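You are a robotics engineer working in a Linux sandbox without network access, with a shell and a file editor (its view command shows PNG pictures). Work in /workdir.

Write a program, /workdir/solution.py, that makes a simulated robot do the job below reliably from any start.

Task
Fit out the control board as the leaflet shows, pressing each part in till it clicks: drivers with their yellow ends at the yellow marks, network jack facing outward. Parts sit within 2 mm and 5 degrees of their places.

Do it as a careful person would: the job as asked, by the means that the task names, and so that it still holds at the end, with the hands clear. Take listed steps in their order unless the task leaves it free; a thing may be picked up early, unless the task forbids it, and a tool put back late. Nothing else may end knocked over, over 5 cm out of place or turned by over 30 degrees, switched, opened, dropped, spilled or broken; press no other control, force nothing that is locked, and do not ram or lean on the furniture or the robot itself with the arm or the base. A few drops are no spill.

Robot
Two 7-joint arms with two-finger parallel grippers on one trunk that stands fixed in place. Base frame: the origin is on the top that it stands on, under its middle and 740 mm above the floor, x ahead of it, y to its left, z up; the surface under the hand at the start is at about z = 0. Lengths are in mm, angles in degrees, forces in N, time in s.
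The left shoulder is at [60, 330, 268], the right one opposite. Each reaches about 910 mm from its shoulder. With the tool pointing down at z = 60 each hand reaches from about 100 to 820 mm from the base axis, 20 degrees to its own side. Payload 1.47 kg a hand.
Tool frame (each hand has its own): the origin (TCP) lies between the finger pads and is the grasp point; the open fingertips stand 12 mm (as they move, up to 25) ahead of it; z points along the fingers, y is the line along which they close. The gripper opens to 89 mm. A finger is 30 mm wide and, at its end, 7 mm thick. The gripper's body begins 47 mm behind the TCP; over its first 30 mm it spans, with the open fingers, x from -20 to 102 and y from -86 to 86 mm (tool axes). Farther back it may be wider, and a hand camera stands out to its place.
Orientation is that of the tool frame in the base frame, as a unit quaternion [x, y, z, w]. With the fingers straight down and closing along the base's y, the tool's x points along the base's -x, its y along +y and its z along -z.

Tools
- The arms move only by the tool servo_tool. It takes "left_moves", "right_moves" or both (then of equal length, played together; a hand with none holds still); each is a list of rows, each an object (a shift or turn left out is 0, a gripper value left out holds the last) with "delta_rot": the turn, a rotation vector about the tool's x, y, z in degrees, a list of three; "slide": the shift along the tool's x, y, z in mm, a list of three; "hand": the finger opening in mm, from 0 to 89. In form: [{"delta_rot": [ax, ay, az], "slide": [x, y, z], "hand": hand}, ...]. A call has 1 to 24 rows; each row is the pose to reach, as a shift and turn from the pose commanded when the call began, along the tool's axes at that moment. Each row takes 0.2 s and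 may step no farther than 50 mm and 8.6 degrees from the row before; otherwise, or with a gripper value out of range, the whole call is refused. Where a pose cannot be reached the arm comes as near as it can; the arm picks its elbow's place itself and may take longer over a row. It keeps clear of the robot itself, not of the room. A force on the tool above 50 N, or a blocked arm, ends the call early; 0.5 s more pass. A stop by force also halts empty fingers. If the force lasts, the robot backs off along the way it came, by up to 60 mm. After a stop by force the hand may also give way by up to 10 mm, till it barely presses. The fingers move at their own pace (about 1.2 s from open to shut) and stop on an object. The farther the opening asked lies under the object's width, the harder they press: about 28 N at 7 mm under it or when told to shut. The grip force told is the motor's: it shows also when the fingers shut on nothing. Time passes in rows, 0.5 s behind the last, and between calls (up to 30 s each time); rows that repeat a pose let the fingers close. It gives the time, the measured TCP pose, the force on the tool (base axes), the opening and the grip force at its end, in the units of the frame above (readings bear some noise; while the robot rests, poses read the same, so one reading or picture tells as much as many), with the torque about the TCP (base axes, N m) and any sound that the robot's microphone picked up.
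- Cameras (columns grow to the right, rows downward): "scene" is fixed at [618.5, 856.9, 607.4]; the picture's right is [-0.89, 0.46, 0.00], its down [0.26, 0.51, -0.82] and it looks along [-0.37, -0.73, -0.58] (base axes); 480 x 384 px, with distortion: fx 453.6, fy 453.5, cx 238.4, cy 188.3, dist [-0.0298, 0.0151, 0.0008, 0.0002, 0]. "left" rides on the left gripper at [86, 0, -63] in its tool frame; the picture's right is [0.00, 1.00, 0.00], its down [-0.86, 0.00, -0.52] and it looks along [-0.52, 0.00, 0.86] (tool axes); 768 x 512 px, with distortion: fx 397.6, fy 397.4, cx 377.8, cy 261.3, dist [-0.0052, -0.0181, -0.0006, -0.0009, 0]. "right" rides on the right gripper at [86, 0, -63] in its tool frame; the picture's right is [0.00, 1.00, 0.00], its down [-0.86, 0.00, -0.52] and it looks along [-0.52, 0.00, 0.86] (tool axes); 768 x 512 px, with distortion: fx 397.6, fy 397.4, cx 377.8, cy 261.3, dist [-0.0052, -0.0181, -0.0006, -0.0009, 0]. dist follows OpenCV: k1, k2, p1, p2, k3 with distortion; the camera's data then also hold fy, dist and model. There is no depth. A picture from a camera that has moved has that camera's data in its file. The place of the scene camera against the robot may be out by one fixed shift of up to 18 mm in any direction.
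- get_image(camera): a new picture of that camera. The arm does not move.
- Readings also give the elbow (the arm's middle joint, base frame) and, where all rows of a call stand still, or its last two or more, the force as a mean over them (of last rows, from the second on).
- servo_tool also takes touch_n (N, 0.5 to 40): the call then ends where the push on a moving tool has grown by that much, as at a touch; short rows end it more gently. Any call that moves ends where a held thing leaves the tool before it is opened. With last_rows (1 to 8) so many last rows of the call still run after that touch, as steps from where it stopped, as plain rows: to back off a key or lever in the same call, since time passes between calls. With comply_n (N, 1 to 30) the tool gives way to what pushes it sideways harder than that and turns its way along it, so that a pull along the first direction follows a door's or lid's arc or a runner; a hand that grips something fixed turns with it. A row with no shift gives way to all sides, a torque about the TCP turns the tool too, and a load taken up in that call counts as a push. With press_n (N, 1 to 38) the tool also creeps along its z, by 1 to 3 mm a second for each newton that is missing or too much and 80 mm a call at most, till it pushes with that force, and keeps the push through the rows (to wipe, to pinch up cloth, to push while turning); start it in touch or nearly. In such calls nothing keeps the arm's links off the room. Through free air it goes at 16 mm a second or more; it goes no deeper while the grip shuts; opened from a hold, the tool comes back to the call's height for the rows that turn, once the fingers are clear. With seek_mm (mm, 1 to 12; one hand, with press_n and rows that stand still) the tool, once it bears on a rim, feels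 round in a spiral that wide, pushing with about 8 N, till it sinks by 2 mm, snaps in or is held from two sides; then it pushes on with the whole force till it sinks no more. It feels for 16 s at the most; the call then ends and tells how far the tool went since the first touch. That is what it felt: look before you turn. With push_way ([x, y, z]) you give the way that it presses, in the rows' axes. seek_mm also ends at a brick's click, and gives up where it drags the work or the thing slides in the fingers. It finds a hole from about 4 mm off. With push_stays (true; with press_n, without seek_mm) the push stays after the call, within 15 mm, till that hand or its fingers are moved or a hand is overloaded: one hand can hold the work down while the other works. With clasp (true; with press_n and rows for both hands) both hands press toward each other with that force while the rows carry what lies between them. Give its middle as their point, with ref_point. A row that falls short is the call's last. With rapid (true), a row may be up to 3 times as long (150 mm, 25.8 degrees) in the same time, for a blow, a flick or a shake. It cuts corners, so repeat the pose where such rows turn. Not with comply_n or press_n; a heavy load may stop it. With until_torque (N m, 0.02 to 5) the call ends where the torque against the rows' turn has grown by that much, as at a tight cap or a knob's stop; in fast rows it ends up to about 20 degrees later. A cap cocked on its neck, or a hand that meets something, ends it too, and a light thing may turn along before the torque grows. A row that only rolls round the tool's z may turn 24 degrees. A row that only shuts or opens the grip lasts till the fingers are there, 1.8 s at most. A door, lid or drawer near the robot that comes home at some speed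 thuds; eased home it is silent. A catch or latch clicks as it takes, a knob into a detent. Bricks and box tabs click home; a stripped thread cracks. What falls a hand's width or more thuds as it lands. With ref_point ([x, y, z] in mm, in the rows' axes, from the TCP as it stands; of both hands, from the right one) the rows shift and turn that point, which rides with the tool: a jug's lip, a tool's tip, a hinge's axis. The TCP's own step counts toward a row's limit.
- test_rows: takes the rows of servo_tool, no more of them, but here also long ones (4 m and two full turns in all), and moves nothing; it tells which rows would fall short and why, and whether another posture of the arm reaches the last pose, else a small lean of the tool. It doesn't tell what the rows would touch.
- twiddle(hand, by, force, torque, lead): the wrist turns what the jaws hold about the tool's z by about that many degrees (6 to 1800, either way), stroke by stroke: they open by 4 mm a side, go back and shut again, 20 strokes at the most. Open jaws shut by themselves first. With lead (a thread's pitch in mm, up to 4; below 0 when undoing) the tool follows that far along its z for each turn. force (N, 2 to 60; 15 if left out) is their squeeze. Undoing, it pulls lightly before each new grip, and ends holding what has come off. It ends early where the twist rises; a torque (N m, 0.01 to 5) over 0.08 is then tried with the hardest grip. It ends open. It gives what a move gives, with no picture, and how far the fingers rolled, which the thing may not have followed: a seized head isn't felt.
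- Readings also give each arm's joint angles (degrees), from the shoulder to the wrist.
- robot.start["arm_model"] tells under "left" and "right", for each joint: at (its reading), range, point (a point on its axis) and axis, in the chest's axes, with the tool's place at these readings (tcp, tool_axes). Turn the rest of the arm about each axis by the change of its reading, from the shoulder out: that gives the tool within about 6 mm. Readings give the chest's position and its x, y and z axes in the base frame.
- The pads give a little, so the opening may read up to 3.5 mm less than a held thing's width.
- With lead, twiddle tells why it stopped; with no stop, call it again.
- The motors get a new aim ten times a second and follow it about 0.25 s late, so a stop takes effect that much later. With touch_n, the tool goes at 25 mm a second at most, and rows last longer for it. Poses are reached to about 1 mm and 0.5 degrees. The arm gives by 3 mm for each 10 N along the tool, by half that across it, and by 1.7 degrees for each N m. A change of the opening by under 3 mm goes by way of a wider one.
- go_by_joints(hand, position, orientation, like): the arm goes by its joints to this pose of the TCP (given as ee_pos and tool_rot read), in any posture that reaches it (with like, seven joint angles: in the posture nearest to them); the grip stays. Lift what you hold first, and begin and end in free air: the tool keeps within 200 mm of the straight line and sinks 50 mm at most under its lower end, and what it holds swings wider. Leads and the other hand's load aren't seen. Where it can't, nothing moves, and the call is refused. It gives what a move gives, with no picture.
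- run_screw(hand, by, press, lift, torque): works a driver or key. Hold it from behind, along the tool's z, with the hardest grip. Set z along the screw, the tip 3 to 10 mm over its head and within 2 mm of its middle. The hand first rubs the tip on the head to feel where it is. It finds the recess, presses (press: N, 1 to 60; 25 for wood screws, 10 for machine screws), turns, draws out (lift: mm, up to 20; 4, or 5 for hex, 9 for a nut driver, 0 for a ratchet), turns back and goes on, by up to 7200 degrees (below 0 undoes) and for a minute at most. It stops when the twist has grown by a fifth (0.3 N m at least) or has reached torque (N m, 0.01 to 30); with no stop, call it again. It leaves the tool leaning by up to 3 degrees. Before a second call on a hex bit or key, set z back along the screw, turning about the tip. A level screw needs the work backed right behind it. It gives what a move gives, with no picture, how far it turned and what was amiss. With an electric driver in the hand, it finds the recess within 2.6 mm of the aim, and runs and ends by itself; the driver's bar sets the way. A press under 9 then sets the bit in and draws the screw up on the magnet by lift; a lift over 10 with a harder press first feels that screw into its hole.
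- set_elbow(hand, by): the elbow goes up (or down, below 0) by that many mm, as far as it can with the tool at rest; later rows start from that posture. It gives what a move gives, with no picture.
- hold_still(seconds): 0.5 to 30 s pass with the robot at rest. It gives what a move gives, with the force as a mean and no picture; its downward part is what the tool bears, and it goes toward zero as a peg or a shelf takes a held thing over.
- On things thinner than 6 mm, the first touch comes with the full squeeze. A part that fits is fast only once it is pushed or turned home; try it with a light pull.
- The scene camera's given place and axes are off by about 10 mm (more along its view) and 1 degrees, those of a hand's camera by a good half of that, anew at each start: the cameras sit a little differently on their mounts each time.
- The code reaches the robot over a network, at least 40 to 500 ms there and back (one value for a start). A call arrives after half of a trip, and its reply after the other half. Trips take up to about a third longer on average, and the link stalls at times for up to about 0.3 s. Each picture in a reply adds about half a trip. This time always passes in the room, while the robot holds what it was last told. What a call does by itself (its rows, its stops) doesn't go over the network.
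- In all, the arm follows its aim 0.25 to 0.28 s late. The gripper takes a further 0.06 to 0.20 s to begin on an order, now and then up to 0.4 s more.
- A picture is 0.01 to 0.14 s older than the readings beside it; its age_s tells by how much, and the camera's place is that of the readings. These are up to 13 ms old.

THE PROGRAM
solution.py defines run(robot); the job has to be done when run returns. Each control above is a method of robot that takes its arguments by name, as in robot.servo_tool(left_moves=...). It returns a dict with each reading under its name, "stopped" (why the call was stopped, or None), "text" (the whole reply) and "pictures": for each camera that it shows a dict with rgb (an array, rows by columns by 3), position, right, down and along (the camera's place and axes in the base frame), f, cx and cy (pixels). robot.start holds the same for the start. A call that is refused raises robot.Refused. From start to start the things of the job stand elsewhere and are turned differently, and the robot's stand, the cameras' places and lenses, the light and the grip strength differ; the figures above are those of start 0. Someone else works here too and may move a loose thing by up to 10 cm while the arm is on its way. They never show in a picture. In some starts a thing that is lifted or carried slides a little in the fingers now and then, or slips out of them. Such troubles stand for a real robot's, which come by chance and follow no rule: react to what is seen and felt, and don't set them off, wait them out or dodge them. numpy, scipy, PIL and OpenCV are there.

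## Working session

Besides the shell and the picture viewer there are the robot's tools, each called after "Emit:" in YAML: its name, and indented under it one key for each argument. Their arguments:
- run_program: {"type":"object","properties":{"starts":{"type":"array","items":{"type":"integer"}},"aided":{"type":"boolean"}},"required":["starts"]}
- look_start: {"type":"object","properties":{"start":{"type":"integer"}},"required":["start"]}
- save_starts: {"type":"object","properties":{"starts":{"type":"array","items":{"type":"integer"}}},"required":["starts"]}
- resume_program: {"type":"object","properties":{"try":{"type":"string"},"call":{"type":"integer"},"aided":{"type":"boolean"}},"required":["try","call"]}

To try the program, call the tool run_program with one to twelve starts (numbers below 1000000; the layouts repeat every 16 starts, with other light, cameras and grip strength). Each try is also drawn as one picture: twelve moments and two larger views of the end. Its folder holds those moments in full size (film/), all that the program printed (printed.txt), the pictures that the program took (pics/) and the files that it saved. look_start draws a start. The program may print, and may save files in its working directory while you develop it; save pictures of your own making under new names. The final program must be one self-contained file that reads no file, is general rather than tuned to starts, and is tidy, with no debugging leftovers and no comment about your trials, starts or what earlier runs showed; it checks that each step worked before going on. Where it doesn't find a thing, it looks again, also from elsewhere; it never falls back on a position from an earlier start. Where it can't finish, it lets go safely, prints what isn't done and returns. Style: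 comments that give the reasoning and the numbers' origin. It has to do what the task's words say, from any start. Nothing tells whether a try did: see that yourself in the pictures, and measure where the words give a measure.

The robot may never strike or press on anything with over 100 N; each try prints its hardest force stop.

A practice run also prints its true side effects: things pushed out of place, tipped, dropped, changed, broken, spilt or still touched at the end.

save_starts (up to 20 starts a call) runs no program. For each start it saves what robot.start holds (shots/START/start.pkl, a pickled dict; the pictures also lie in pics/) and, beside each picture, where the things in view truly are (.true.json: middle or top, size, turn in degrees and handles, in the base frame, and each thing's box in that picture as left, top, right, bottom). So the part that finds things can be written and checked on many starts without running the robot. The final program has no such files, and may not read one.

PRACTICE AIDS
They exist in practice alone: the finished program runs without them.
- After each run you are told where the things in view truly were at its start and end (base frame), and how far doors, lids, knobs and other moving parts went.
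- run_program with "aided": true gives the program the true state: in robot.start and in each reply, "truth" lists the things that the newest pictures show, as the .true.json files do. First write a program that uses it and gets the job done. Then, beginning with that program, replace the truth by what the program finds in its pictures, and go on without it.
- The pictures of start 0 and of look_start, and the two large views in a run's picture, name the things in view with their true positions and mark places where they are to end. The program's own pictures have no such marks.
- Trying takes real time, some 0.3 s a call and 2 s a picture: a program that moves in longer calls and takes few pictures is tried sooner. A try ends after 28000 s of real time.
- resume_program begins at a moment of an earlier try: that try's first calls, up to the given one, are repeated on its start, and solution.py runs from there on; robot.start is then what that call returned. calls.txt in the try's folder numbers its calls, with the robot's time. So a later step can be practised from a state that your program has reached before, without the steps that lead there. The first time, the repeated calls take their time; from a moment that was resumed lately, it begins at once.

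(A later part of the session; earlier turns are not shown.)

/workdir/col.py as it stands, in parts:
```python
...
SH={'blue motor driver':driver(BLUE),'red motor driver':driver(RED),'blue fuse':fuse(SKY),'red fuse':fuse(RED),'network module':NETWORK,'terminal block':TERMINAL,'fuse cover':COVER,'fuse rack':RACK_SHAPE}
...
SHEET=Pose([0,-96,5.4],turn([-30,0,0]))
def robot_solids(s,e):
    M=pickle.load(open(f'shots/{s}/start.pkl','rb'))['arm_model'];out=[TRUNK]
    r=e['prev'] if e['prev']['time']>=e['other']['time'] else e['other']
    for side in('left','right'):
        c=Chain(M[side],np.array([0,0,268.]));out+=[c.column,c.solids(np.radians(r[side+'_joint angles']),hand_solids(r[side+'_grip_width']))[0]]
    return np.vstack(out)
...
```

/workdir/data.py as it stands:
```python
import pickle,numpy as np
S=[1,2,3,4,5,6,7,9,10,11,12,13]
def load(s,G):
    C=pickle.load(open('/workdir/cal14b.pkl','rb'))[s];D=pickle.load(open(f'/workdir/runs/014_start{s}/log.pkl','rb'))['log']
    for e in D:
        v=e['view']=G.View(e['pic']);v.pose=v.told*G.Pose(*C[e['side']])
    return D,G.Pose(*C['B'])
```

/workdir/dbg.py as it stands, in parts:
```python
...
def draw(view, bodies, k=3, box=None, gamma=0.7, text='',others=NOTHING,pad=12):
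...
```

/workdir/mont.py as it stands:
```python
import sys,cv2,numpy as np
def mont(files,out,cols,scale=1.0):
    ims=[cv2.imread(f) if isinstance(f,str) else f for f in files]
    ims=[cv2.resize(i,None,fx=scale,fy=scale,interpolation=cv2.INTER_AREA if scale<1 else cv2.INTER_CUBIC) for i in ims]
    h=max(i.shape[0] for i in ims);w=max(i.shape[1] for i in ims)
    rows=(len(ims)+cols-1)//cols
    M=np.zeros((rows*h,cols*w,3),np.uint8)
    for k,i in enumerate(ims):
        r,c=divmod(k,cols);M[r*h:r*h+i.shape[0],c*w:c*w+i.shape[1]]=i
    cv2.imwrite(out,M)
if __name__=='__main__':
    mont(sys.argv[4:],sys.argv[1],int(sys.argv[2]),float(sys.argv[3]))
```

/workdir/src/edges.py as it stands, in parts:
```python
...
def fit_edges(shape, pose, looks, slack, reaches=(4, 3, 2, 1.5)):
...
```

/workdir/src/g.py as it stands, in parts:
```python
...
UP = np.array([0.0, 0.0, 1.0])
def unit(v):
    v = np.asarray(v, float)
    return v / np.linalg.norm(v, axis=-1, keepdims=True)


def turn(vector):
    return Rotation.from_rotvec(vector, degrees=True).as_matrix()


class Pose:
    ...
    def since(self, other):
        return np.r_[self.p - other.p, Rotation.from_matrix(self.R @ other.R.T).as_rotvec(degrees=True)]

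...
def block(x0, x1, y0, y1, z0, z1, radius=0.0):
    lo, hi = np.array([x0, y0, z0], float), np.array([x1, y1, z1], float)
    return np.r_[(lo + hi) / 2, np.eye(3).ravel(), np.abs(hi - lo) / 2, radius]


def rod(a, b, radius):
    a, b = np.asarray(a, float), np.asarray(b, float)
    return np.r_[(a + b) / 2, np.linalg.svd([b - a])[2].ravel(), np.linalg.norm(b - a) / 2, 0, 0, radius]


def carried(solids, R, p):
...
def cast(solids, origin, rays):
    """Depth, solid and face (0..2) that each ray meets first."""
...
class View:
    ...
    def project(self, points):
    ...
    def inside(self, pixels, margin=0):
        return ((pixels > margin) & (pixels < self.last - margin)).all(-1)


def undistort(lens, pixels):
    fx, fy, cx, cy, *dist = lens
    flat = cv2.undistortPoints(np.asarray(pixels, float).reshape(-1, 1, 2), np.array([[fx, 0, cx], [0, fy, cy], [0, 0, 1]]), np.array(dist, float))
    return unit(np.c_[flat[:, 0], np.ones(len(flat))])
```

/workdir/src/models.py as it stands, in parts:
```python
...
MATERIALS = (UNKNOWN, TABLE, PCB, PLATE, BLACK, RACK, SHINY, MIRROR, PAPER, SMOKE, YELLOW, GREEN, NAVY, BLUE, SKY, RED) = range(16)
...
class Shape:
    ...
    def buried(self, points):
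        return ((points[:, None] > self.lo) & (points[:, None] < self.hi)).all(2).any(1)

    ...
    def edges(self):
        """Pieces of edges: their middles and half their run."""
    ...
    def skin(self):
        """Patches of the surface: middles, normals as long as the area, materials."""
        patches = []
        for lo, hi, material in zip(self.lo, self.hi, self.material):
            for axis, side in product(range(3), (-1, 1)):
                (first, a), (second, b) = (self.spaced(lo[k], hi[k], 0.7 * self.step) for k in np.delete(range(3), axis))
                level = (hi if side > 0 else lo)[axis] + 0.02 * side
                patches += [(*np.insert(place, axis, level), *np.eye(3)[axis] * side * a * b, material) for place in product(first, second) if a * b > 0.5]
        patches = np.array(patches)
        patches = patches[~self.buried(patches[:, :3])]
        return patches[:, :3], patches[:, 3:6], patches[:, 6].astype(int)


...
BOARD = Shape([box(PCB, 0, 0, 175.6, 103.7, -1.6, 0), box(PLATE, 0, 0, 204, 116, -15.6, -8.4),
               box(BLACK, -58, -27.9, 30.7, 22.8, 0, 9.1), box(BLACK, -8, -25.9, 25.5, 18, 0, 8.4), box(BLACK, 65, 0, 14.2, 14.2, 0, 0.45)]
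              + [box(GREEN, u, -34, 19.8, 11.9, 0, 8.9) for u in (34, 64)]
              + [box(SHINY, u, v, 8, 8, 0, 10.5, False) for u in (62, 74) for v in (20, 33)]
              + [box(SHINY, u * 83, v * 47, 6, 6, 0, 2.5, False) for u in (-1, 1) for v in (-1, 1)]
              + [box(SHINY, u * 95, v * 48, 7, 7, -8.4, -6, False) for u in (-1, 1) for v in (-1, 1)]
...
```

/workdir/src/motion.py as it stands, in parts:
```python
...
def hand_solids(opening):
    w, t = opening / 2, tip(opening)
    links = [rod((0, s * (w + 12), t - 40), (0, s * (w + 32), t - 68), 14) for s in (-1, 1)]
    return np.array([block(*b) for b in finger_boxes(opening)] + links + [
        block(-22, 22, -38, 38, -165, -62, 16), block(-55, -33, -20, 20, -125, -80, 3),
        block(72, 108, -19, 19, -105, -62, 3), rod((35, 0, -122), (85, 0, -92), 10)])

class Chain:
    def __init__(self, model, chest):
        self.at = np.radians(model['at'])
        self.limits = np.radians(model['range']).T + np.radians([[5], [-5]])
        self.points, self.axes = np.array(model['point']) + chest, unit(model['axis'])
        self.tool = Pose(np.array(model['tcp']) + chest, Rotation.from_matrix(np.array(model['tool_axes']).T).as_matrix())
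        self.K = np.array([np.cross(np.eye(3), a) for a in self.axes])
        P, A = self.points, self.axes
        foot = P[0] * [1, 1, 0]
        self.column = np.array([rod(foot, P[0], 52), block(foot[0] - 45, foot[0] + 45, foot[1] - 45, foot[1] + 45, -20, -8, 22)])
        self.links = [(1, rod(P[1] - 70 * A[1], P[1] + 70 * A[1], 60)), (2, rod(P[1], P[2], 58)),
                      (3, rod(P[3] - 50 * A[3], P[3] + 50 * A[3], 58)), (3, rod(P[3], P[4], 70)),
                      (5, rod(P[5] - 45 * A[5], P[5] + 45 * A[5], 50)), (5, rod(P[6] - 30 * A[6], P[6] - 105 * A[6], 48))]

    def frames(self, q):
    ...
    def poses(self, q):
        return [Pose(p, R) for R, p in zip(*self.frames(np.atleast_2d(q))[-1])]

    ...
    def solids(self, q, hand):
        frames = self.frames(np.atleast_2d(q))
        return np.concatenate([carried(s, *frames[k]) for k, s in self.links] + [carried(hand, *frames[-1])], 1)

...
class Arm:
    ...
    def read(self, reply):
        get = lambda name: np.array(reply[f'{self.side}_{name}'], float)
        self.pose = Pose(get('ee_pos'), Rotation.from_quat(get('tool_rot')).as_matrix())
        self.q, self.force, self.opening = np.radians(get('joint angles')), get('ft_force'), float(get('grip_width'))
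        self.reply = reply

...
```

```bash
cd /workdir && sed -i '/^View.tones/d' src/edges.py && cat > src/vision.py <<'E'
from edges import *

GREY = np.array([0.07, -0.03])
#          purest tint,  least share of it, with glare,  spread, brightness from, to
PALETTE = {UNKNOWN: ((0.07, -0.04), 0.0, 1.0, 0.025, -3.0, 1.5),
           TABLE: ((-0.008, 0.004), 0.78, 0.0, 0.010, -2.2, 0.6),
           PCB: ((-0.28, -0.23), 0.3, 0.85, 0.025, -2.0, 0.9),
           PLATE: ((0.102, -0.103), 0.3, 0.8, 0.022, -1.5, 0.9),
           BLACK: ((0.00, -0.10), 0.0, 1.0, 0.045, -3.0, -0.9),
           RACK: ((0.055, -0.022), 0.0, 1.0, 0.013, -2.0, -0.2),
           SHINY: ((0.07, -0.05), 0.0, 1.0, 0.035, -0.9, 1.5),
           MIRROR: ((-0.02, 0.11), 0.0, 1.0, 0.035, -1.5, -0.3),
           PAPER: ((0.03, -0.13), 0.0, 1.0, 0.035, -1.4, 0.9),
           SMOKE: ((0.022, -0.012), 0.25, 0.7, 0.011, -0.9, 0.5),
           YELLOW: ((0.21, -0.27), 0.4, 0.4, 0.045, -0.7, 0.9),
           GREEN: ((-0.32, -0.32), 0.4, 0.3, 0.028, -1.8, 0.6),
           NAVY: ((-0.05, 0.27), 0.2, 0.5, 0.020, -1.5, 0.1),
           BLUE: ((-0.12, 0.33), 0.35, 0.4, 0.035, -1.3, 0.1),
           SKY: ((-0.18, 0.20), 0.35, 0.4, 0.040, -1.0, 0.7),
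           RED: ((0.65, -0.03), 0.25, 0.4, 0.035, -1.4, 0.7)}
TINTS, LIGHTS = np.linspace(-0.5, 0.75, 301), np.linspace(-3, 1.5, 46)


@cache
def fitness():
    tints = np.stack(np.meshgrid(TINTS, TINTS, indexing='ij'), -1).reshape(-1, 2) - GREY
    by_tint, by_light = [], []
    for material in MATERIALS:
        purest, least, glare, spread, darkest, brightest = PALETTE[material]
        way = purest - GREY
        share = tints @ way / (way @ way)
        near = lambda lowest: 1 / (1 + (np.linalg.norm(tints - np.clip(share, lowest, 1)[:, None] * way, axis=1) / spread) ** 4)
        by_tint.append(np.maximum(near(least), glare * near(0)))
        by_light.append(0.25 + 0.75 / (1 + ((LIGHTS - np.clip(LIGHTS, darkest, brightest)) / 0.25) ** 2))
    return np.float32(by_tint), np.float32(by_light)


def rung(values, ladder):
    return np.clip((values - ladder[0]) / (ladder[1] - ladder[0]) + 0.5, 0, len(ladder) - 1).astype(np.int32)


def table_colour(rgb):
    pixels = rgb[::4, ::4].reshape(-1, 3) + 1.0
    red, green, blue = pixels.T
    bluish = (blue > 1.17 * red) & (blue < 1.7 * red) & (green > 1.05 * red) & (blue > 0.98 * green) & (blue < 250) & (green > 50)
    if bluish.mean() < 0.08:
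        return None
    pixels = pixels[bluish]
    return np.median(pixels / pixels[:, 1:2], axis=0) * np.median(pixels[:, 1])


@cache
def ray_grid(lens, width, height):
    return np.float32(undistort(lens, np.stack(np.meshgrid(np.arange(0.5, width, 2), np.arange(0.5, height, 2)), -1)))


class Photo(View):
    def __init__(self, picture, mount, table, robot):
        super().__init__(picture, mount)
        self.table, self.robot = np.float32(table), robot

    @property
    def tones(self):
        return self.rgb.astype(np.float32)

    @cached_property
    def colours(self):
        colour = cv2.GaussianBlur(self.tones, (0, 0), 0.7) / self.table + 0.03
        red, green, blue = cv2.split(colour)
        total = red + green + blue
        tint = rung((red - green) / total, TINTS) * len(TINTS) + rung((blue - green) / total, TINTS)
        return tint, rung(np.log(np.maximum(np.maximum(red, green), blue)), LIGHTS).astype(np.uint8)

    def fits(self, material, where=np.s_[:, :]):
        (by_tint, by_light), (tint, light) = fitness(), self.colours
        return by_tint[material, tint[where]] * by_light[material, light[where]]

    @cached_property
    def grain(self):
        tones = cv2.GaussianBlur(np.sqrt(self.tones), (0, 0), 0.7)
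        gx, gy = (cv2.Sobel(tones, -1, *order, scale=1 / 8) for order in ((1, 0), (0, 1)))
        xx, yy, xy = (cv2.transform(a * b, np.ones((1, 3))) for a, b in ((gx, gx), (gy, gy), (gx, gy)))
        return cv2.GaussianBlur(np.dstack([yy - xx, -2 * xy]) / (xx + yy + 0.02)[..., None], (0, 0), 0.8).astype(np.float16)


class Look:
    """A photo with what would show in it were the thing sought not there."""

    def __init__(self, photo, solids, materials):
        self.photo, self.solids = photo, np.vstack([solids, photo.robot])
        height, width = photo.rgb.shape[:2]
        rays = ray_grid(photo.lens, width, height) @ np.float32(photo.pose.R.T)
        depth, which, _ = cast(self.solids, photo.pose.p, rays)
        whole = lambda a: a.reshape(height // 2, width // 2).repeat(2, 0).repeat(2, 1)
        self.material = whole(np.r_[materials, [UNKNOWN] * (len(photo.robot) + 1)].astype(np.uint8)[which])
        self.depth, self.fit = whole(np.float32(depth)), photo.fits(self.material)


@cache
def sight_lines(shape):
    k = np.arange(200) + 0.5
    z, angle = 1 - k / 100, k * np.pi * (1 + 5 ** 0.5)
    directions = np.c_[np.sqrt(1 - z * z) * np.cos(angle), np.sqrt(1 - z * z) * np.sin(angle), z]
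    points, open_to = np.vstack([shape.skin[0], shape.edges[0]]), []
    for eye in shape.middle + directions * 10 * shape.radius:
        far = np.linalg.norm(points - eye, axis=1)
        open_to.append(cast(shape.solids[shape.material != UNKNOWN], eye, unit(points - eye))[0] > far - 0.3)
    return directions, np.array(open_to)


def rate(shape, looks, R, p, budget=80000):
    """(score, area seen) of each pose; p is the place of the shape's middle"""
    directions, open_to = sight_lines(shape)
    (patches, normals, material), (middles, halves) = shape.skin, shape.edges
    share = min(1.0, max(budget / len(R), 150) / open_to.shape[1])
    chosen = np.flatnonzero(np.arange(open_to.shape[1]) * 0.618034 % 1 < share)
    points = np.float32(np.vstack([patches, middles]) - shape.middle)
    score, seen = np.zeros(len(R)), np.zeros(len(R))
    for look in looks:
        photo = look.photo
        eye = np.einsum('nij,ni->nj', R, photo.pose.p - p)
        n, k = np.nonzero(open_to[(eye @ directions.T).argmax(1)][:, chosen])
        world = (points[chosen] @ np.float32(R).transpose(0, 2, 1))[n, k] + p[n]
        k, pixels = chosen[k], photo.project(world)
        x, y = np.clip(pixels + 0.5, 0, photo.last).astype(int).T
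        sight = eye[n] - points[k]
        far = np.sqrt(np.einsum('ij,ij->i', sight, sight))
        shows = photo.inside(pixels) & (look.depth[y, x] > far - 2)
        i = np.flatnonzero(shows & (k < len(patches)))
        area = np.maximum(np.einsum('ij,ij->i', sight[i], normals[k[i]]), 0) / far[i]
        score += np.bincount(n[i], area * (photo.fits(material[k[i]], (y[i], x[i])) - look.fit[y[i], x[i]]), len(R))
        seen += np.bincount(n[i], area, len(R))
        i = np.flatnonzero(shows & (k >= len(patches)))
        run = np.einsum('nij,nj->ni', R[n[i]], halves[k[i] - len(patches)])
        dx, dy = (photo.project(world[i] + run) - pixels[i]).T
        grain, length = photo.grain[y[i], x[i]], np.hypot(dx, dy) + 1e-6
        along = (grain[:, 0] * (dx * dx - dy * dy) + grain[:, 1] * 2 * dx * dy) / length ** 2
        score += np.bincount(n[i], shape.step / 3 * 2 * length * far[i] / photo.lens[0] * (along - 0.3), len(R))
    return score / share, seen / share


def search(shape, looks, R, p, spread):
    """Best pose near the given ones."""
    chance, spread = np.random.default_rng(0), np.array(spread, float)
    score = rate(shape, looks, R, p)[0]
    for keep in (100, 60, 36, 20, 10, 5, 3):
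        best = np.argsort(-score)[:keep]
        R, p, tries = R[best], p[best], max(6, 150 // len(best))
        change = chance.normal(size=(len(best), tries, 6)) * spread
        change[:, 0] = 0
        R = (turn(change[..., 3:].reshape(-1, 3)).reshape(len(best), tries, 3, 3) @ R[:, None]).reshape(-1, 3, 3)
        p = (p[:, None] + change[..., :3]).reshape(-1, 3)
        score = rate(shape, looks, R, p)[0]
        best = score.reshape(-1, tries).argmax(1) + tries * np.arange(len(best))
        R, p, score, spread = R[best], p[best], score[best], spread * 0.75
    k = score.argmax()
    return Pose(p[k], R[k]) * Pose(-shape.middle)


@cache
def rests(shape):
    """The ways in which it can lie on a flat surface: (rotation, height of its middle)."""
    volume = shape.solids[:, 12:15].prod(1)
    centre = volume @ shape.solids[:, :3] / volume.sum()
    planes = np.unique(ConvexHull(shape.corners).equations.round(4), axis=0)
    ways = []
    for normal, offset in zip(planes[:, :3], planes[:, 3]):
        foot = centre - (centre @ normal + offset) * normal
        if (planes[:, :3] @ foot + planes[:, 3]).max() < 0.02:
            ways.append((Rotation.align_vectors([-UP], [normal])[0].as_matrix(), -(shape.middle @ normal + offset)))
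    return ways


class Match:
    def __init__(self, shape, looks, pose, slack, reaches=(3, 2, 1.5)):
        self.pose, self.support, self.information = fit_edges(shape, pose, [(look.photo, look.solids) for look in looks], slack, reaches)
        self.score, self.area = (a[0] for a in rate(shape, looks, self.pose.R[None], self.pose(shape.middle)[None]))

    def __repr__(self):
        return '%s score %.0f area %.0f support %.2f' % (self.pose, self.score, self.area, self.support)


FLAT, FREE = (3, 3, 0.05, 0.05, 0.05, 8), (3, 3, 3, 8, 8, 8)
FLIPS = [turn(way) for way in ((0, 0, 0), (0, 0, 180), (0, 0, 90), (0, 0, -90), (180, 0, 0), (0, 180, 0))]


def locate(shape, looks, spot, level, free=False):
    chance = np.random.default_rng(1)
    if free:
        R = Rotation.random(1200, chance).as_matrix()
        pose = search(shape, looks, R, spot + chance.normal(size=(len(R), 3)) * 2, (2, 2, 2, 10, 10, 10))
        pose = search(shape, looks, pose.R @ np.array(FLIPS), np.tile(pose(shape.middle), (len(FLIPS), 1)), (1, 1, 1, 4, 4, 4))
        return Match(shape, looks, pose, FREE)
    R, p = [], []
    for (lying, height), yaw in product(rests(shape), turn(np.arange(0, 360, 6)[:, None] * UP)):
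        R.append(yaw @ lying)
        p.append(np.r_[spot[:2] + chance.normal(size=2), level + height])
    pose = search(shape, looks, np.array(R), np.array(p), (2.5, 2.5, 0, 0, 0, 9))
    pose = search(shape, looks, np.array(FLIPS[:4]) @ pose.R, np.tile(pose(shape.middle), (4, 1)), (1.2, 1.2, 0, 0, 0, 3))
    return Match(shape, looks, pose, FLAT)
E
python3 - <<'E'
s=open('/workdir/src/models.py').read()
s=s.replace("        patches = patches[~self.buried(patches[:, :3])]","        patches = patches[~self.buried(patches[:, :3]) & (patches[:, 6] != UNKNOWN)]")
open('/workdir/src/models.py','w').write(s)
E
cat > tv.py <<'E'
import os;os.environ['OMP_NUM_THREADS']='1';os.environ['OPENBLAS_NUM_THREADS']='1'
from dbg import *
from vision import *
from col import SH,robot_solids,SHEET
from data import *
import time
cv2.setNumThreads(1)
LAB=pickle.load(open('lab.pkl','rb'));CAL=pickle.load(open('cal14b.pkl','rb'))
def world(s):
    D=pickle.load(open(f'/workdir/runs/014_start{s}/log.pkl','rb'))['log'];B=Pose(*CAL[s]['B'])
    sol=[carried(BOARD.solids,B.R,B.p),carried([block(-900,900,-330,330,-50,0)],B.R,B.p*[1,1,0])];mat=[BOARD.material,[TABLE]]
    for n,p,R,ids,q in LAB[s]:
        if 'leaflet' in n:P=Pose(p,R)*SHEET;sol+=[carried([block(-210,210,0,3,0,297)],P.R,P.p),carried([block(-212,212,-98,98,0,6)],R,p)];mat+=[[PAPER,UNKNOWN]]
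        if 'rack' in n:sol+=[carried(SH[n].solids,R,p)];mat+=[SH[n].material]
    def photo(i):
        e=D[i];return Photo(e['pic'],Pose(*CAL[s][e['side']]),table_colour(e['pic']['rgb']),robot_solids(s,e))
    return D,B,np.vstack(sol),np.concatenate(mat),photo
if __name__=='__main__':
  for n,sh in SH.items():print(n,len(sh.skin[0]),len(sh.edges[0]),[(np.round(R[2],2).tolist(),round(h,1)) for R,h in rests(sh)])
  for s in eval(sys.argv[1]):
    D,B,sol,mat,photo=world(s)
    for i,e in enumerate(D[:-1]):
        if not e['tag'].startswith('close') or not D[i+1]['tag'].startswith('pre'):continue
        n=e['tag'][6:];v=photo(i);T=[(m,Pose(p,R)) for m,p,R,ids,q in LAB[s] if m==n and i in ids and i+1 in ids]
        if not T:continue
        P=min(T,key=lambda t:np.linalg.norm(v.project(t[1].p)-[384,256]))[1];sh=SH[n]
        t=time.time();looks=[Look(v,sol,mat),Look(photo(i+1),sol,mat)];t1=time.time()
        spot=P(sh.middle)+np.random.normal(size=3)*2.5
        m=locate(sh,looks,spot,0);t2=time.time();f=locate(sh,looks,spot,0,True);t3=time.time()
        def err(m):return min(((np.abs(m.pose(sh.middle)-P(sh.middle)).max().round(1),np.linalg.norm(m.pose.since(P*Pose([0,0,0],F))[3:]).round(1)) for F in FLIPS[:2 if 'fuse' in n else 1]),key=lambda x:x[1])
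        print(s,i,n[:9].ljust(9),'flat %4.0f/%4.0f %.2f'%(m.score,m.area,m.support),err(m),'free %4.0f %.2f'%(f.score,f.support),err(f),'t %.1f %.1f %.1f'%(t1-t,t2-t1,t3-t2))
E
python3 tv.py "[4,5,10]"
```

```text
blue motor driver 508 202 [([1.0, 0.0, -0.06], 7.6), ([0.0, 1.0, -0.05], 10.1), ([0.0, 0.81, -0.59], 9.9), ([0.0, 0.0, 1.0], 10.8), ([-0.0, 0.0, -1.0], 10.8), ([-0.0, -1.0, -0.04], 10.2), ([-1.0, 0.0, -0.06], 7.6)]
red motor driver 508 202 [([1.0, 0.0, -0.06], 7.6), ([0.0, 1.0, -0.05], 10.1), ([0.0, 0.81, -0.59], 9.9), ([0.0, 0.0, 1.0], 10.8), ([-0.0, 0.0, -1.0], 10.8), ([-0.0, -1.0, -0.04], 10.2), ([-1.0, 0.0, -0.06], 7.6)]
blue fuse 290 128 [([1.0, 0.0, 0.03], 2.1), ([0.0, 1.0, 0.03], 9.3), ([0.0, 0.0, 1.0], 9.5), ([-0.0, 0.0, -1.0], 9.5), ([-0.0, -1.0, 0.03], 9.3), ([-1.0, 0.0, 0.03], 2.1)]
red fuse 290 128 [([1.0, 0.0, 0.03], 2.1), ([0.0, 1.0, 0.03], 9.3), ([0.0, 0.0, 1.0], 9.5), ([-0.0, 0.0, -1.0], 9.5), ([-0.0, -1.0, 0.03], 9.3), ([-1.0, 0.0, 0.03], 2.1)]
network module 456 76 [([0.96, 0.0, -0.3], 11.0), ([0.0, 1.0, 0.0], 13.0), ([0.0, 1.0, -0.0], 13.0), ([0.0, 0.8, 0.6], 12.4), ([0.0, 0.0, 1.0], 11.7), ([-0.0, 0.0, -1.0], 11.7), ([-0.0, -0.8, 0.6], 12.4), ([-0.0, -0.94, -0.35], 11.6), ([-0.96, 0.0, -0.3], 11.0)]
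terminal block 361 136 [([1.0, 0.0, 0.0], 7.9), ([0.0, 1.0, 0.0], 6.4), ([0.0, 0.05, -1.0], 11.0), ([0.0, 0.0, 1.0], 11.0), ([-0.0, 0.0, -1.0], 11.0), ([-0.0, -1.0, 0.0], 6.4), ([-1.0, 0.0, 0.0], 7.9)]
fuse cover 518 80 [([1.0, 0.0, 0.0], 17.8), ([0.0, 1.0, 0.0], 13.8), ([0.0, 0.0, 1.0], 12.8), ([-0.0, 0.0, -1.0], 12.8), ([-0.0, -1.0, 0.0], 13.8), ([-1.0, 0.0, 0.0], 17.8)]
fuse rack 330 68 [([1.0, 0.0, 0.0], 45.8), ([0.0, 1.0, 0.0], 47.8), ([0.0, 0.0, 1.0], 6.4), ([-0.0, 0.0, -1.0], 6.4), ([-0.0, -1.0, 0.0], 47.8), ([-1.0, 0.0, 0.0], 45.8)]
4 6 network m flat 1127/1102 0.75 (0.1, 0.2) free 1105 0.79 (0.4, 1.4) t 0.2 0.3 0.2
4 8 terminal  flat  366/ 578 0.38 (1.7, 176.8) free  555 0.70 (0.6, 4.0) t 0.1 0.3 0.2
4 10 terminal  flat  632/ 716 0.74 (0.7, 17.4) free  649 0.81 (1.0, 17.5) t 0.1 0.3 0.2
4 12 blue fuse flat  663/ 590 0.91 (0.3, 0.7) free  663 0.88 (0.4, 0.6) t 0.1 0.3 0.2
4 21 red fuse  flat  159/ 139 0.79 (0.2, 0.5) free  158 0.84 (1.3, 0.7) t 0.1 0.2 0.2
4 23 red motor flat  302/ 244 0.72 (0.1, 1.3) free  426 0.61 (3.5, 50.3) t 0.1 0.3 0.2
4 25 blue moto flat  345/ 388 0.48 (3.3, 93.3) free  303 0.44 (5.9, 18.8) t 0.1 0.3 0.2
4 27 blue moto flat   30/  60 0.25 (3.3, 116.2) free   29 0.30 (3.0, 115.9) t 0.1 0.1 0.1
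4 29 blue moto flat  219/ 173 0.73 (0.3, 0.2) free  256 0.60 (3.9, 57.6) t 0.1 0.2 0.1
4 31 fuse cove flat  645/ 742 0.60 (0.6, 180.0) free  578 0.46 (8.8, 160.7) t 0.1 0.2 0.2
5 6 network m flat 1153/1111 0.76 (0.3, 0.0) free 1156 0.72 (0.3, 0.4) t 0.1 0.3 0.2
5 8 terminal  flat  715/ 781 0.73 (0.3, 179.5) free  701 0.74 (0.7, 0.7) t 0.1 0.2 0.3
5 10 fuse cove flat 1735/2417 0.81 (0.2, 180.0) free 1730 0.71 (0.7, 178.5) t 0.1 0.3 0.2
5 12 terminal  flat  605/ 651 0.82 (0.1, 1.0) free  611 0.83 (0.2, 1.8) t 0.1 0.2 0.2
5 14 blue fuse flat   98/ 192 0.46 (8.0, 0.7) free  240 0.65 (0.2, 0.8) t 0.1 0.2 0.2
5 16 red fuse  flat  169/ 216 0.46 (8.0, 0.7) free  295 0.75 (0.5, 5.3) t 0.1 0.2 0.2
5 23 blue moto flat    7/  17 0.57 (2.2, 92.8) free   39 0.64 (5.2, 107.3) t 0.1 0.1 0.1
5 25 red motor flat    2/   0 0.00 (3.9, 180.0) free   26 0.00 (5.7, 120.3) t 0.1 0.1 0.1
5 27 blue moto flat   39/  30 0.40 (4.9, 94.1) free   57 0.80 (6.5, 112.0) t 0.1 0.1 0.1
5 29 blue moto flat  -12/  83 0.38 (3.3, 163.0) free   90 0.64 (4.3, 97.3) t 0.1 0.1 0.1
10 6 blue fuse flat  420/ 483 0.40 (5.3, 40.9) free  511 0.88 (0.7, 1.5) t 0.1 0.2 0.2
10 8 terminal  flat  594/ 659 0.88 (0.1, 0.3) free  595 0.89 (0.1, 1.2) t 0.1 0.2 0.2
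10 10 red fuse  flat  300/ 319 0.87 (1.1, 0.8) free  296 0.87 (1.2, 0.8) t 0.1 0.2 0.2
10 17 fuse cove flat  543/ 531 0.57 (0.3, 1.6) free  477 0.75 (2.8, 116.9) t 0.1 0.2 0.2
10 19 terminal  flat  176/ 391 0.81 (0.2, 1.1) free  120 0.65 (7.3, 178.3) t 0.1 0.2 0.2
10 21 blue moto flat  144/ 128 0.79 (0.2, 0.3) free  146 0.88 (1.0, 1.2) t 0.1 0.2 0.1
10 23 network m flat  266/ 306 0.87 (0.7, 0.8) free  247 0.76 (4.2, 34.9) t 0.1 0.2 0.2
10 25 red motor flat  266/ 213 0.67 (0.7, 4.5) free  259 0.67 (0.9, 5.4) t 0.1 0.2 0.1
10 27 blue moto flat  260/ 232 0.82 (0.4, 0.4) free  249 0.75 (1.0, 1.0) t 0.1 0.2 0.2
10 29 blue moto flat  126/ 108 0.88 (0.4, 0.7) free  121 0.72 (1.9, 23.0) t 0.1 0.1 0.1
```

```bash
cd /workdir && python3 - <<'E'
s=open('col.py').read()
s=s.replace("hand_solids(r[side+'_grip_width']))[0]]","hand_solids(r[side+'_grip_width'])[:-2 if side==e['side'] else None])[0]]")
open('col.py','w').write(s)
s=open('src/vision.py').read()
s=s.replace("for keep in (100, 60, 36, 20, 10, 5, 3):","for keep in (300, 120, 60, 30, 16, 8, 4):")
open('src/vision.py','w').write(s)
s=open('tv.py').read()
s=s.replace("  for n,sh in SH.items():print","  ims=[]\n  if 0:print")
s=s.replace("        print(s,i,n[:9]","        b=m if m.score>.93*f.score else f\n        if err(b)[0]>.8 or err(b)[1]>2.5 or b.score/b.area<.6 or b.support<.55:ims+=[draw(l.photo,[(sh,b.pose)],200,text=f'{s}:{i}') for l in looks];print(s,i,n[:9]")
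s+="  mont(ims,'v/a%s.png'%sys.argv[2],8)\n"
open('tv.py','w').write(s)
E
python3 tv.py "[1,2,3,4,5,6]" 1 > o1.txt & python3 tv.py "[7,9,10,11,12,13]" 2 > o2.txt; wait; cat o1.txt o2.txt; python3 mont.py v/a.png 1 1 v/a1.png v/a2.png
```

```text
1 10 red fuse  flat  644/ 566 0.71 (1.2, 0.8) free  643 0.87 (0.4, 0.7) t 0.1 0.4 0.3
1 12 fuse cove flat 2396/2565 0.62 (0.0, 180.0) free 2401 0.73 (0.1, 177.7) t 0.1 0.4 0.3
1 19 blue moto flat   24/  24 0.19 (3.3, 102.9) free   54 1.00 (4.5, 159.2) t 0.1 0.3 0.2
1 21 red motor flat    9/   9 0.20 (6.6, 117.1) free   17 0.00 (4.5, 113.5) t 0.1 0.3 0.2
1 23 terminal  flat    2/   0 0.00 (4.6, 91.7) free    2 0.00 (7.7, 136.6) t 0.1 0.3 0.2
1 25 blue moto flat   11/  17 0.26 (3.8, 175.3) free   22 0.50 (2.9, 173.2) t 0.1 0.2 0.2
1 27 blue moto flat   13/  23 0.34 (7.2, 129.5) free    0 0.00 (2.9, 166.0) t 0.1 0.2 0.2
1 29 terminal  flat    4/   0 0.00 (4.6, 124.8) free    4 0.00 (3.4, 127.3) t 0.1 0.2 0.2
3 6 terminal  flat  527/ 603 0.68 (0.1, 1.2) free  577 0.83 (1.2, 1.6) t 0.1 0.3 0.3
3 8 fuse cove flat 2291/2528 0.67 (0.7, 180.0) free 2290 0.77 (0.7, 179.1) t 0.1 0.4 0.3
3 19 terminal  flat    3/  11 0.57 (1.9, 149.0) free    6 0.67 (3.4, 146.1) t 0.1 0.2 0.2
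3 21 blue moto flat    0/   0 0.00 (3.3, 167.2) free    0 0.00 (6.8, 141.1) t 0.1 0.1 0.1
3 23 blue moto flat    0/   0 0.00 (3.3, 120.2) free    2 0.50 (4.4, 170.9) t 0.1 0.2 0.2
3 25 red motor flat    0/   0 0.00 (6.8, 93.9) free    0 0.00 (12.1, 68.6) t 0.1 0.1 0.1
3 27 blue moto flat    0/   0 0.00 (3.7, 93.2) free    0 0.00 (5.8, 71.1) t 0.1 0.2 0.1
4 10 terminal  flat  633/ 716 0.72 (0.7, 17.3) free  649 0.81 (1.0, 17.5) t 0.1 0.3 0.3
4 23 red motor flat  302/ 244 0.74 (0.1, 1.2) free  368 0.55 (5.4, 102.5) t 0.1 0.2 0.2
4 27 blue moto flat   27/  33 0.00 (4.4, 168.2) free   17 0.29 (2.1, 79.8) t 0.1 0.1 0.1
4 29 blue moto flat  219/ 173 0.70 (0.3, 0.1) free  254 0.63 (4.5, 56.0) t 0.1 0.2 0.2
4 31 fuse cove flat  635/ 736 0.55 (0.6, 180.0) free  619 0.21 (8.8, 40.3) t 0.1 0.3 0.3
5 8 terminal  flat  717/ 781 0.76 (0.3, 179.5) free  701 0.73 (0.7, 0.9) t 0.1 0.3 0.3
5 16 red fuse  flat  168/ 216 0.50 (8.0, 0.6) free  281 0.65 (0.5, 5.8) t 0.1 0.2 0.3
5 23 blue moto flat   39/  64 0.38 (3.4, 105.8) free   44 0.71 (6.6, 108.9) t 0.1 0.2 0.2
5 25 red motor flat    2/   3 0.00 (3.3, 102.3) free    4 0.50 (4.4, 52.3) t 0.1 0.1 0.2
5 27 blue moto flat   27/  26 0.34 (3.3, 170.5) free   46 0.71 (5.5, 107.2) t 0.1 0.2 0.2
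5 29 blue moto flat   28/  31 0.38 (3.5, 161.9) free    9 0.61 (2.6, 170.2) t 0.1 0.2 0.1
6 15 blue fuse flat    0/   0 1.00 (15.4, 117.0) free    5 1.00 (5.8, 29.6) t 0.1 0.2 0.2
6 17 red fuse  flat    2/   0 0.00 (8.5, 53.9) free    3 0.00 (3.9, 105.7) t 0.1 0.2 0.2
6 19 terminal  flat   12/  29 0.40 (2.7, 173.4) free   19 0.88 (10.5, 178.0) t 0.1 0.2 0.2
6 21 terminal  flat   12/  20 0.73 (0.6, 1.0) free   24 1.00 (3.7, 110.6) t 0.1 0.2 0.2
6 23 red motor flat  154/ 137 0.92 (0.1, 0.3) free  176 0.86 (1.3, 2.5) t 0.1 0.2 0.2
6 25 blue moto flat    0/   0 0.00 (3.3, 139.9) free    0 0.00 (3.5, 109.0) t 0.1 0.1 0.1
6 27 blue moto flat    1/   0 0.00 (3.3, 93.5) free   -3 1.00 (6.2, 150.9) t 0.1 0.1 0.2
7 21 blue moto flat  162/ 171 0.38 (4.3, 93.5) free  105 0.38 (3.4, 101.3) t 0.1 0.3 0.2
7 25 blue moto flat   65/  44 0.46 (6.4, 178.6) free   19 1.00 (2.1, 117.5) t 0.1 0.2 0.2
7 27 blue moto flat   21/  42 0.67 (3.3, 93.5) free   10 0.50 (3.8, 102.8) t 0.1 0.2 0.2
7 29 red motor flat  110/ 123 0.36 (3.3, 119.4) free  266 0.71 (3.6, 128.8) t 0.1 0.3 0.2
9 6 fuse cove flat 1986/2459 0.82 (0.0, 180.0) free 2012 0.86 (0.3, 0.6) t 0.1 0.3 0.3
9 19 blue fuse flat    7/   5 0.50 (15.4, 105.8) free    4 0.67 (8.9, 159.1) t 0.1 0.2 0.2
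9 21 blue moto flat   13/  10 0.35 (3.3, 159.6) free   25 0.56 (6.7, 119.8) t 0.1 0.2 0.2
9 23 red motor flat    2/   9 0.57 (3.3, 169.7) free   -0 0.45 (9.0, 179.3) t 0.1 0.2 0.2
9 25 blue moto flat   15/  20 0.32 (3.3, 139.5) free   12 0.46 (6.2, 140.0) t 0.1 0.2 0.1
9 27 network m flat   66/  63 0.75 (0.8, 89.7) free   87 0.31 (3.9, 169.4) t 0.1 0.2 0.2
9 29 blue moto flat   23/  26 0.27 (3.3, 176.2) free    0 0.56 (2.9, 156.6) t 0.1 0.1 0.2
9 31 terminal  flat   65/ 129 0.79 (0.0, 0.1) free   49 0.50 (3.4, 126.6) t 0.1 0.2 0.2
10 10 red fuse  flat  299/ 319 0.86 (1.1, 0.8) free  297 0.88 (1.2, 0.9) t 0.1 0.3 0.3
10 17 fuse cove flat  525/ 513 0.72 (0.5, 180.0) free  506 0.71 (6.8, 49.8) t 0.1 0.2 0.3
10 19 terminal  flat  175/ 391 0.81 (0.2, 1.0) free  178 0.86 (0.3, 1.3) t 0.1 0.3 0.3
10 25 red motor flat  265/ 215 0.65 (0.8, 6.6) free  231 0.45 (4.5, 54.6) t 0.1 0.2 0.2
10 29 blue moto flat  123/ 108 0.90 (0.3, 0.2) free  134 0.79 (3.7, 14.6) t 0.1 0.2 0.2
11 27 blue moto flat  113/  80 0.50 (3.2, 121.5) free  194 0.88 (2.2, 129.2) t 0.1 0.2 0.2
11 29 blue moto flat  102/  75 0.71 (0.3, 0.6) free  138 0.84 (2.9, 135.9) t 0.1 0.2 0.1
12 19 red fuse  flat    8/  26 0.50 (8.2, 92.3) free   21 0.64 (8.3, 23.8) t 0.1 0.2 0.2
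12 21 blue moto flat  231/ 185 0.65 (0.3, 3.3) free  246 0.62 (0.8, 7.0) t 0.1 0.2 0.2
12 23 blue moto flat   18/  12 0.50 (3.4, 163.7) free   61 0.00 (4.8, 143.9) t 0.1 0.1 0.1
12 25 red motor flat   36/  35 0.35 (3.3, 132.0) free   11 1.00 (2.0, 162.6) t 0.1 0.1 0.1
12 27 network m flat   78/ 110 0.58 (3.1, 180.0) free   78 0.89 (3.6, 18.3) t 0.1 0.2 0.2
12 29 blue moto flat   87/  79 0.70 (0.6, 6.7) free  128 0.82 (1.9, 137.3) t 0.1 0.2 0.2
13 8 fuse cove flat 1855/2418 0.79 (0.1, 180.0) free 1852 0.77 (0.3, 1.0) t 0.1 0.3 0.3
13 25 blue moto flat   35/  64 0.47 (4.9, 174.7) free   -8 0.70 (3.4, 114.8) t 0.1 0.2 0.2
13 27 red motor flat   49/  32 0.64 (0.6, 4.6) free  112 0.75 (2.0, 127.1) t 0.1 0.2 0.2
13 29 blue moto flat   25/  63 0.34 (4.5, 146.7) free   56 0.67 (2.4, 129.3) t 0.1 0.2 0.2
13 31 blue moto flat    0/   0 0.00 (3.2, 108.5) free    0 0.00 (4.7, 109.2) t 0.1 0.1 0.2
```

View /workdir/v/a.png

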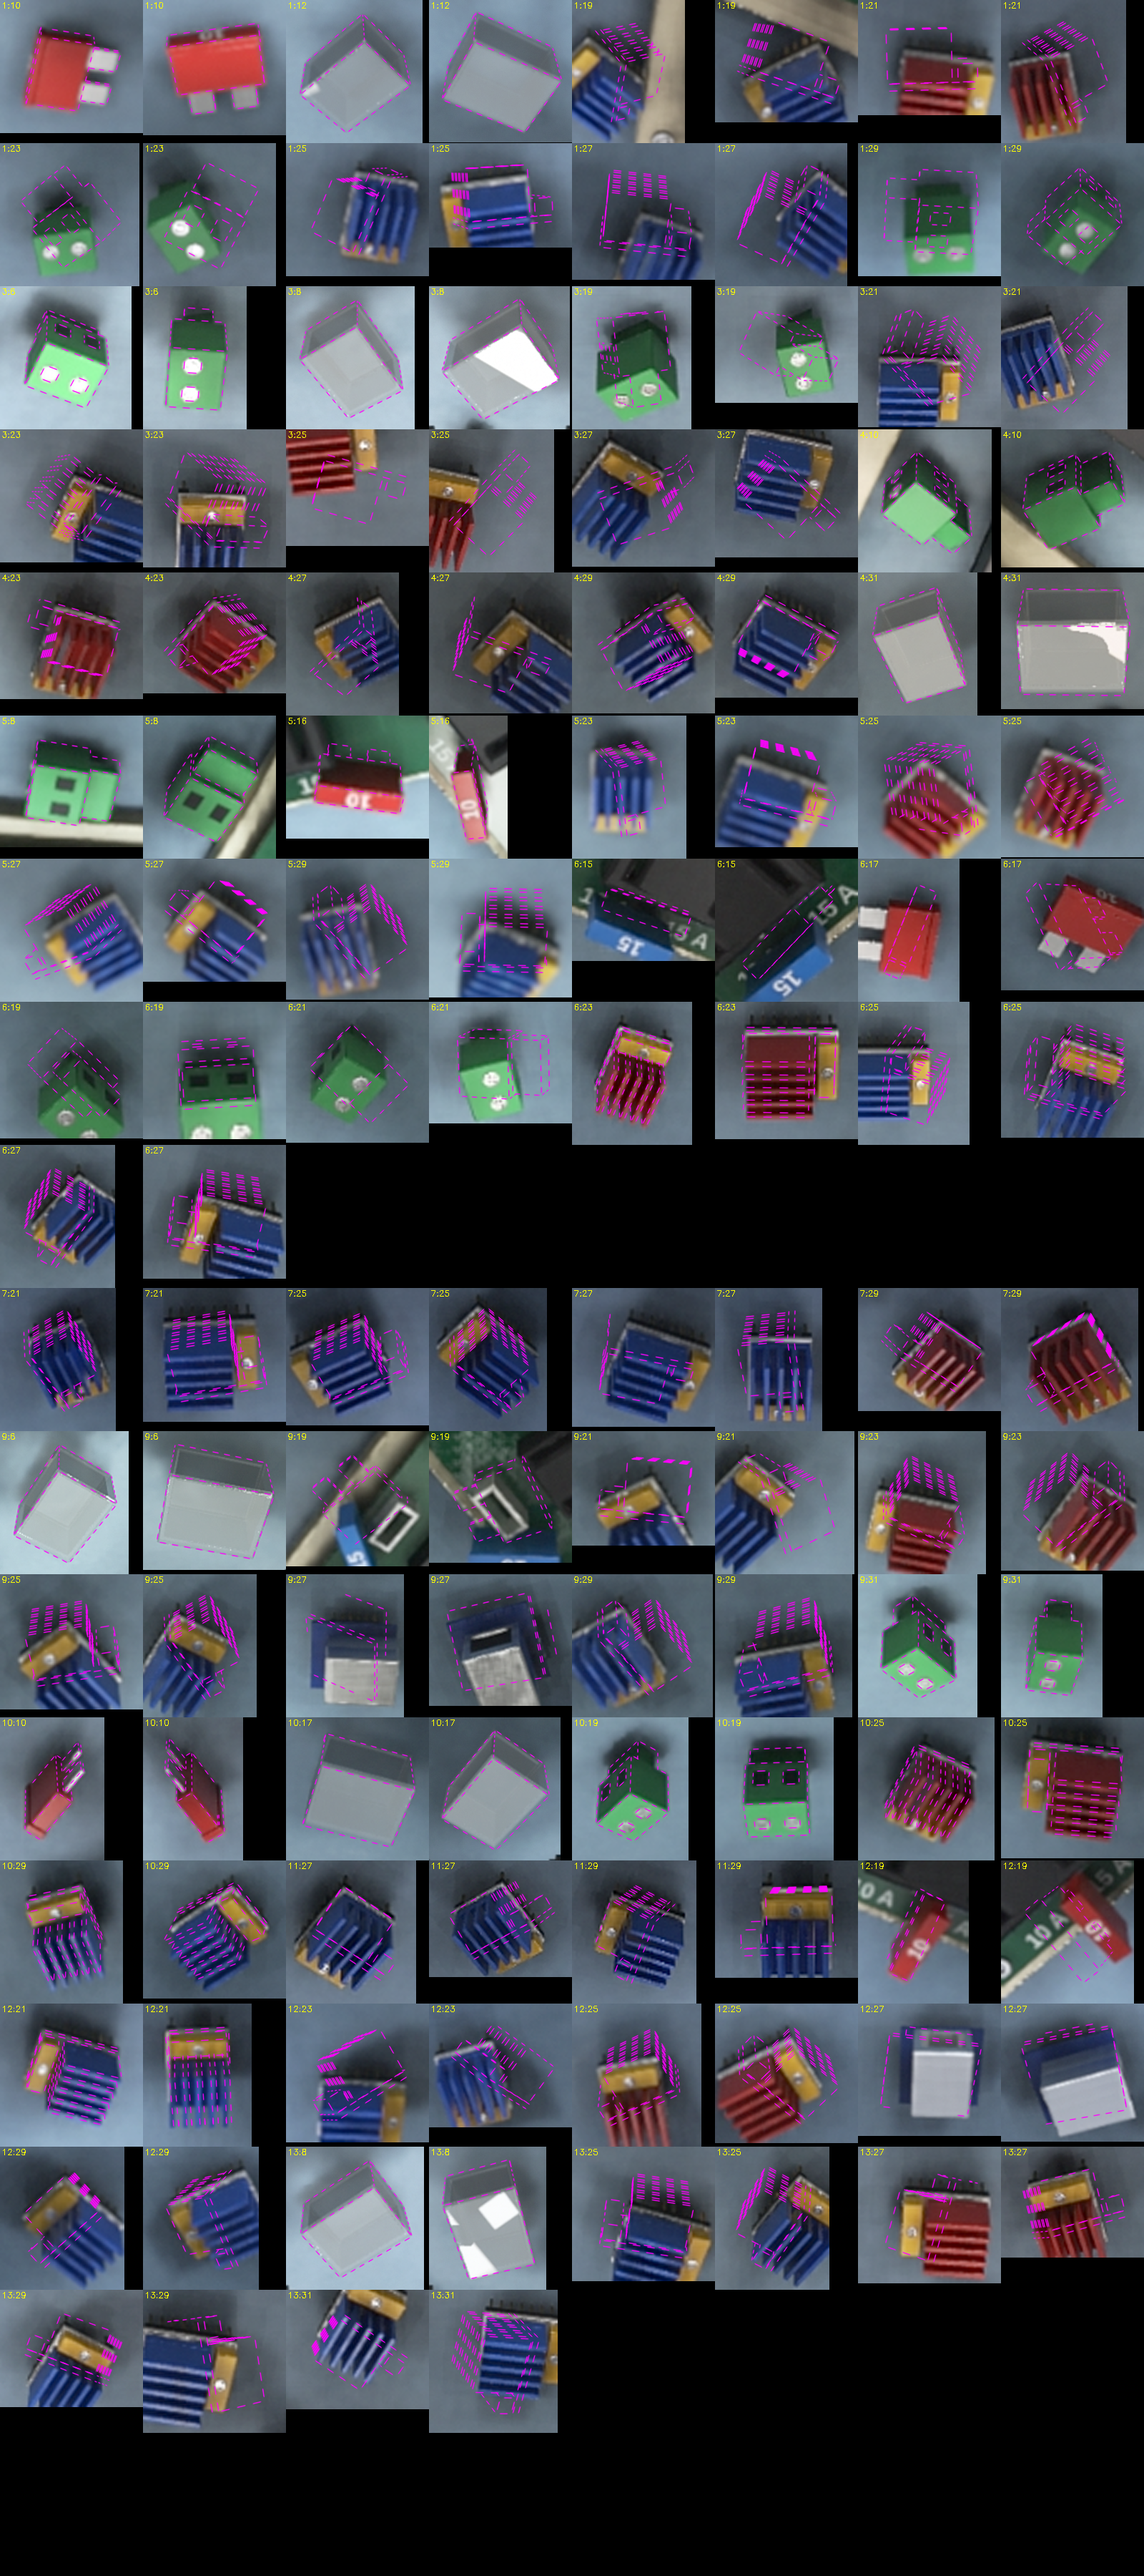

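```bash
cd /workdir && cat > t2.py <<'E'
from tv import *
D,B,sol,mat,photo=world(3)
for i in(6,21):
    v=photo(i);e=D[i];print(e['side'],e['prev'][e['side']+'_grip_width'],e['prev']['time'],e['other']['time'],e['prev'][e['side']+'_ee_pos'])
    d,w,f=cast(v.robot,v.pose.p,v.rays([[384,256]]));print(d,w,len(v.robot),v.robot[w])
    M=pickle.load(open(f'shots/3/start.pkl','rb'))['arm_model']
    from motion import Chain
    print(Chain(M[e['side']],np.array([0,0,268.])).poses(np.radians(e['prev'][e['side']+'_joint angles'])))
E
python3 t2.py
```

```text
right 34.9 30.9 3.6 [381.4, 102.5, 115.0]
[inf] [-1] 42 [[389.7  146.32 218.    -0.18  -0.98  -0.    -0.98   0.18   0.    -0.     0.    -1.    11.    20.    22.5    3.  ]]
[[381.7 103.1 115.5] [-100.3    0.   179.9]]
left 34.8 86.0 55.4 [469.5, 285.1, 114.1]
[54.58] [11] 42 [[469.96 285.64 196.48   0.     0.01   1.     0.65   0.76  -0.01   0.76  -0.65   0.    37.5    0.     0.    48.  ]]
[[469.7 285.3 114.2] [-159.8   -0.2 -179.8]]
```

```bash
cd /workdir && cat > t2.py <<'E'
from tv import *
from motion import Chain
M=pickle.load(open(f'shots/3/start.pkl','rb'))['arm_model']
for side in('left','right'):
    c=Chain(M[side],np.array([0,0,268.]));print(side,M[side]['range'])
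    q=np.radians([[0,0,0,90,0,90,0]]);F=c.frames(q)
    for k in range(7):print(k,F[k][0][0]@c.points[k]+F[k][1][0],F[k][0][0]@c.axes[k])
    print(c.poses(q))
E
python3 t2.py
```

```text
left [[-175.0, 175.0], [-116.0, 118.0], [-175.0, 175.0], [-3.0, 181.0], [-175.0, 175.0], [-95.0, 178.0], [-175.0, 175.0]]
0 [ 60. 330. 268.] [ 0.  0. -1.]
1 [ 60. 330. 268.] [0. 1. 0.]
2 [ 60.04 330.03 561.07] [-0.  0. -1.]
3 [112.51 329.96 561.01] [0. 1. 0.]
4 [454.99 329.98 638.58] [-1.  0.  0.]
5 [454.99 329.98 638.58] [0. 1. 0.]
6 [531.   329.87 541.58] [-0. -0.  1.]
[[531.  329.8 391.8] [  -0.   -0. -180.]]
right [[-175.0, 175.0], [-116.0, 118.0], [-175.0, 175.0], [-3.0, 181.0], [-175.0, 175.0], [-95.0, 178.0], [-175.0, 175.0]]
0 [  60. -330.  268.] [0. 0. 1.]
1 [  60. -330.  268.] [-0.  1.  0.]
2 [  60.07 -329.98  561.  ] [0. 0. 1.]
3 [ 112.56 -330.01  561.03] [-0.  1.  0.]
4 [ 455.02 -329.9   638.5 ] [1. 0. 0.]
5 [ 455.02 -329.9   638.5 ] [-0.  1.  0.]
6 [ 531.04 -329.97  541.5 ] [ 0.  0. -1.]
[[ 531.1 -330.   391.7] [   0.   -0. -180.]]
```

```bash
cd /workdir && python3 - <<'E'
s=open('src/motion.py').read()
s=s.replace("rod(P[6] - 30 * A[6], P[6] - 105 * A[6], 48)","rod(P[6] - 30 * self.tool.R[:, 2], P[6] - 105 * self.tool.R[:, 2], 48)")
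open('src/motion.py','w').write(s)
s=open('tv.py').read()
s=s.replace("FLIPS[:2 if 'fuse' in n else 1]","FLIPS[:2 if 'fuse' in n else 1]").replace("P*Pose([0,0,0],F)","P*Pose([0,0,0],F)").replace("200,text","150,text").replace("2],8)","2],10)")
open('tv.py','w').write(s)
E
python3 tv.py "[1,2,3,4,5,6]" 1 > o1.txt & python3 tv.py "[7,9,10,11,12,13]" 2 > o2.txt; wait; cat o1.txt o2.txt; python3 mont.py v/a.png 1 1 v/a1.png v/a2.png
```

```text
1 6 blue fuse flat  599/ 597 0.49 (0.8, 1.0) free  613 0.84 (0.5, 1.3) t 0.2 0.4 0.3
1 10 red fuse  flat  645/ 566 0.70 (1.2, 0.7) free  643 0.86 (0.4, 0.8) t 0.1 0.4 0.3
1 23 terminal  flat  567/ 599 0.53 (0.3, 0.8) free  574 0.68 (1.2, 2.7) t 0.1 0.3 0.3
3 6 terminal  flat  529/ 603 0.69 (0.1, 1.1) free  576 0.83 (1.2, 1.6) t 0.1 0.3 0.3
3 8 fuse cove flat 2288/2528 0.69 (0.7, 180.0) free 2287 0.69 (0.9, 179.7) t 0.1 0.3 0.3
4 10 terminal  flat  633/ 716 0.72 (0.7, 17.3) free  648 0.81 (1.0, 17.4) t 0.1 0.3 0.3
4 31 fuse cove flat 1997/2446 0.48 (0.3, 180.0) free 1994 0.76 (0.9, 178.4) t 0.1 0.3 0.3
5 8 terminal  flat  716/ 780 0.75 (0.3, 179.5) free  664 0.50 (1.5, 13.0) t 0.1 0.3 0.3
5 16 red fuse  flat  168/ 216 0.46 (8.0, 0.4) free  300 0.70 (1.7, 12.2) t 0.1 0.2 0.3
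5 23 blue moto flat  708/ 536 0.51 (0.1, 0.9) free  766 0.37 (1.1, 14.8) t 0.1 0.3 0.3
5 29 blue moto flat  613/ 653 0.65 (0.4, 0.2) free  775 0.43 (1.1, 16.9) t 0.1 0.3 0.3
6 6 fuse cove flat 2000/2508 0.78 (0.3, 180.0) free 2002 0.86 (0.7, 179.0) t 0.1 0.3 0.4
7 12 fuse cove flat 1742/2552 0.69 (0.1, 180.0) free 1695 0.78 (1.1, 179.2) t 0.1 0.4 0.3
7 27 blue moto flat  712/ 547 0.80 (0.0, 0.1) free  766 0.49 (0.6, 10.7) t 0.1 0.3 0.3
9 6 fuse cove flat 1979/2460 0.83 (0.0, 180.0) free 1914 0.71 (0.2, 177.6) t 0.1 0.3 0.3
10 6 blue fuse flat  422/ 501 0.40 (5.3, 40.9) free  509 0.87 (0.8, 3.4) t 0.1 0.3 0.3
10 10 red fuse  flat  299/ 319 0.86 (1.1, 0.8) free  295 0.88 (1.2, 0.8) t 0.1 0.3 0.3
10 17 fuse cove flat 2119/2537 0.59 (0.4, 180.0) free 1964 0.75 (0.7, 178.2) t 0.1 0.3 0.3
13 27 red motor flat  835/ 636 0.85 (0.2, 0.2) free  900 0.60 (0.3, 6.5) t 0.1 0.3 0.3
```

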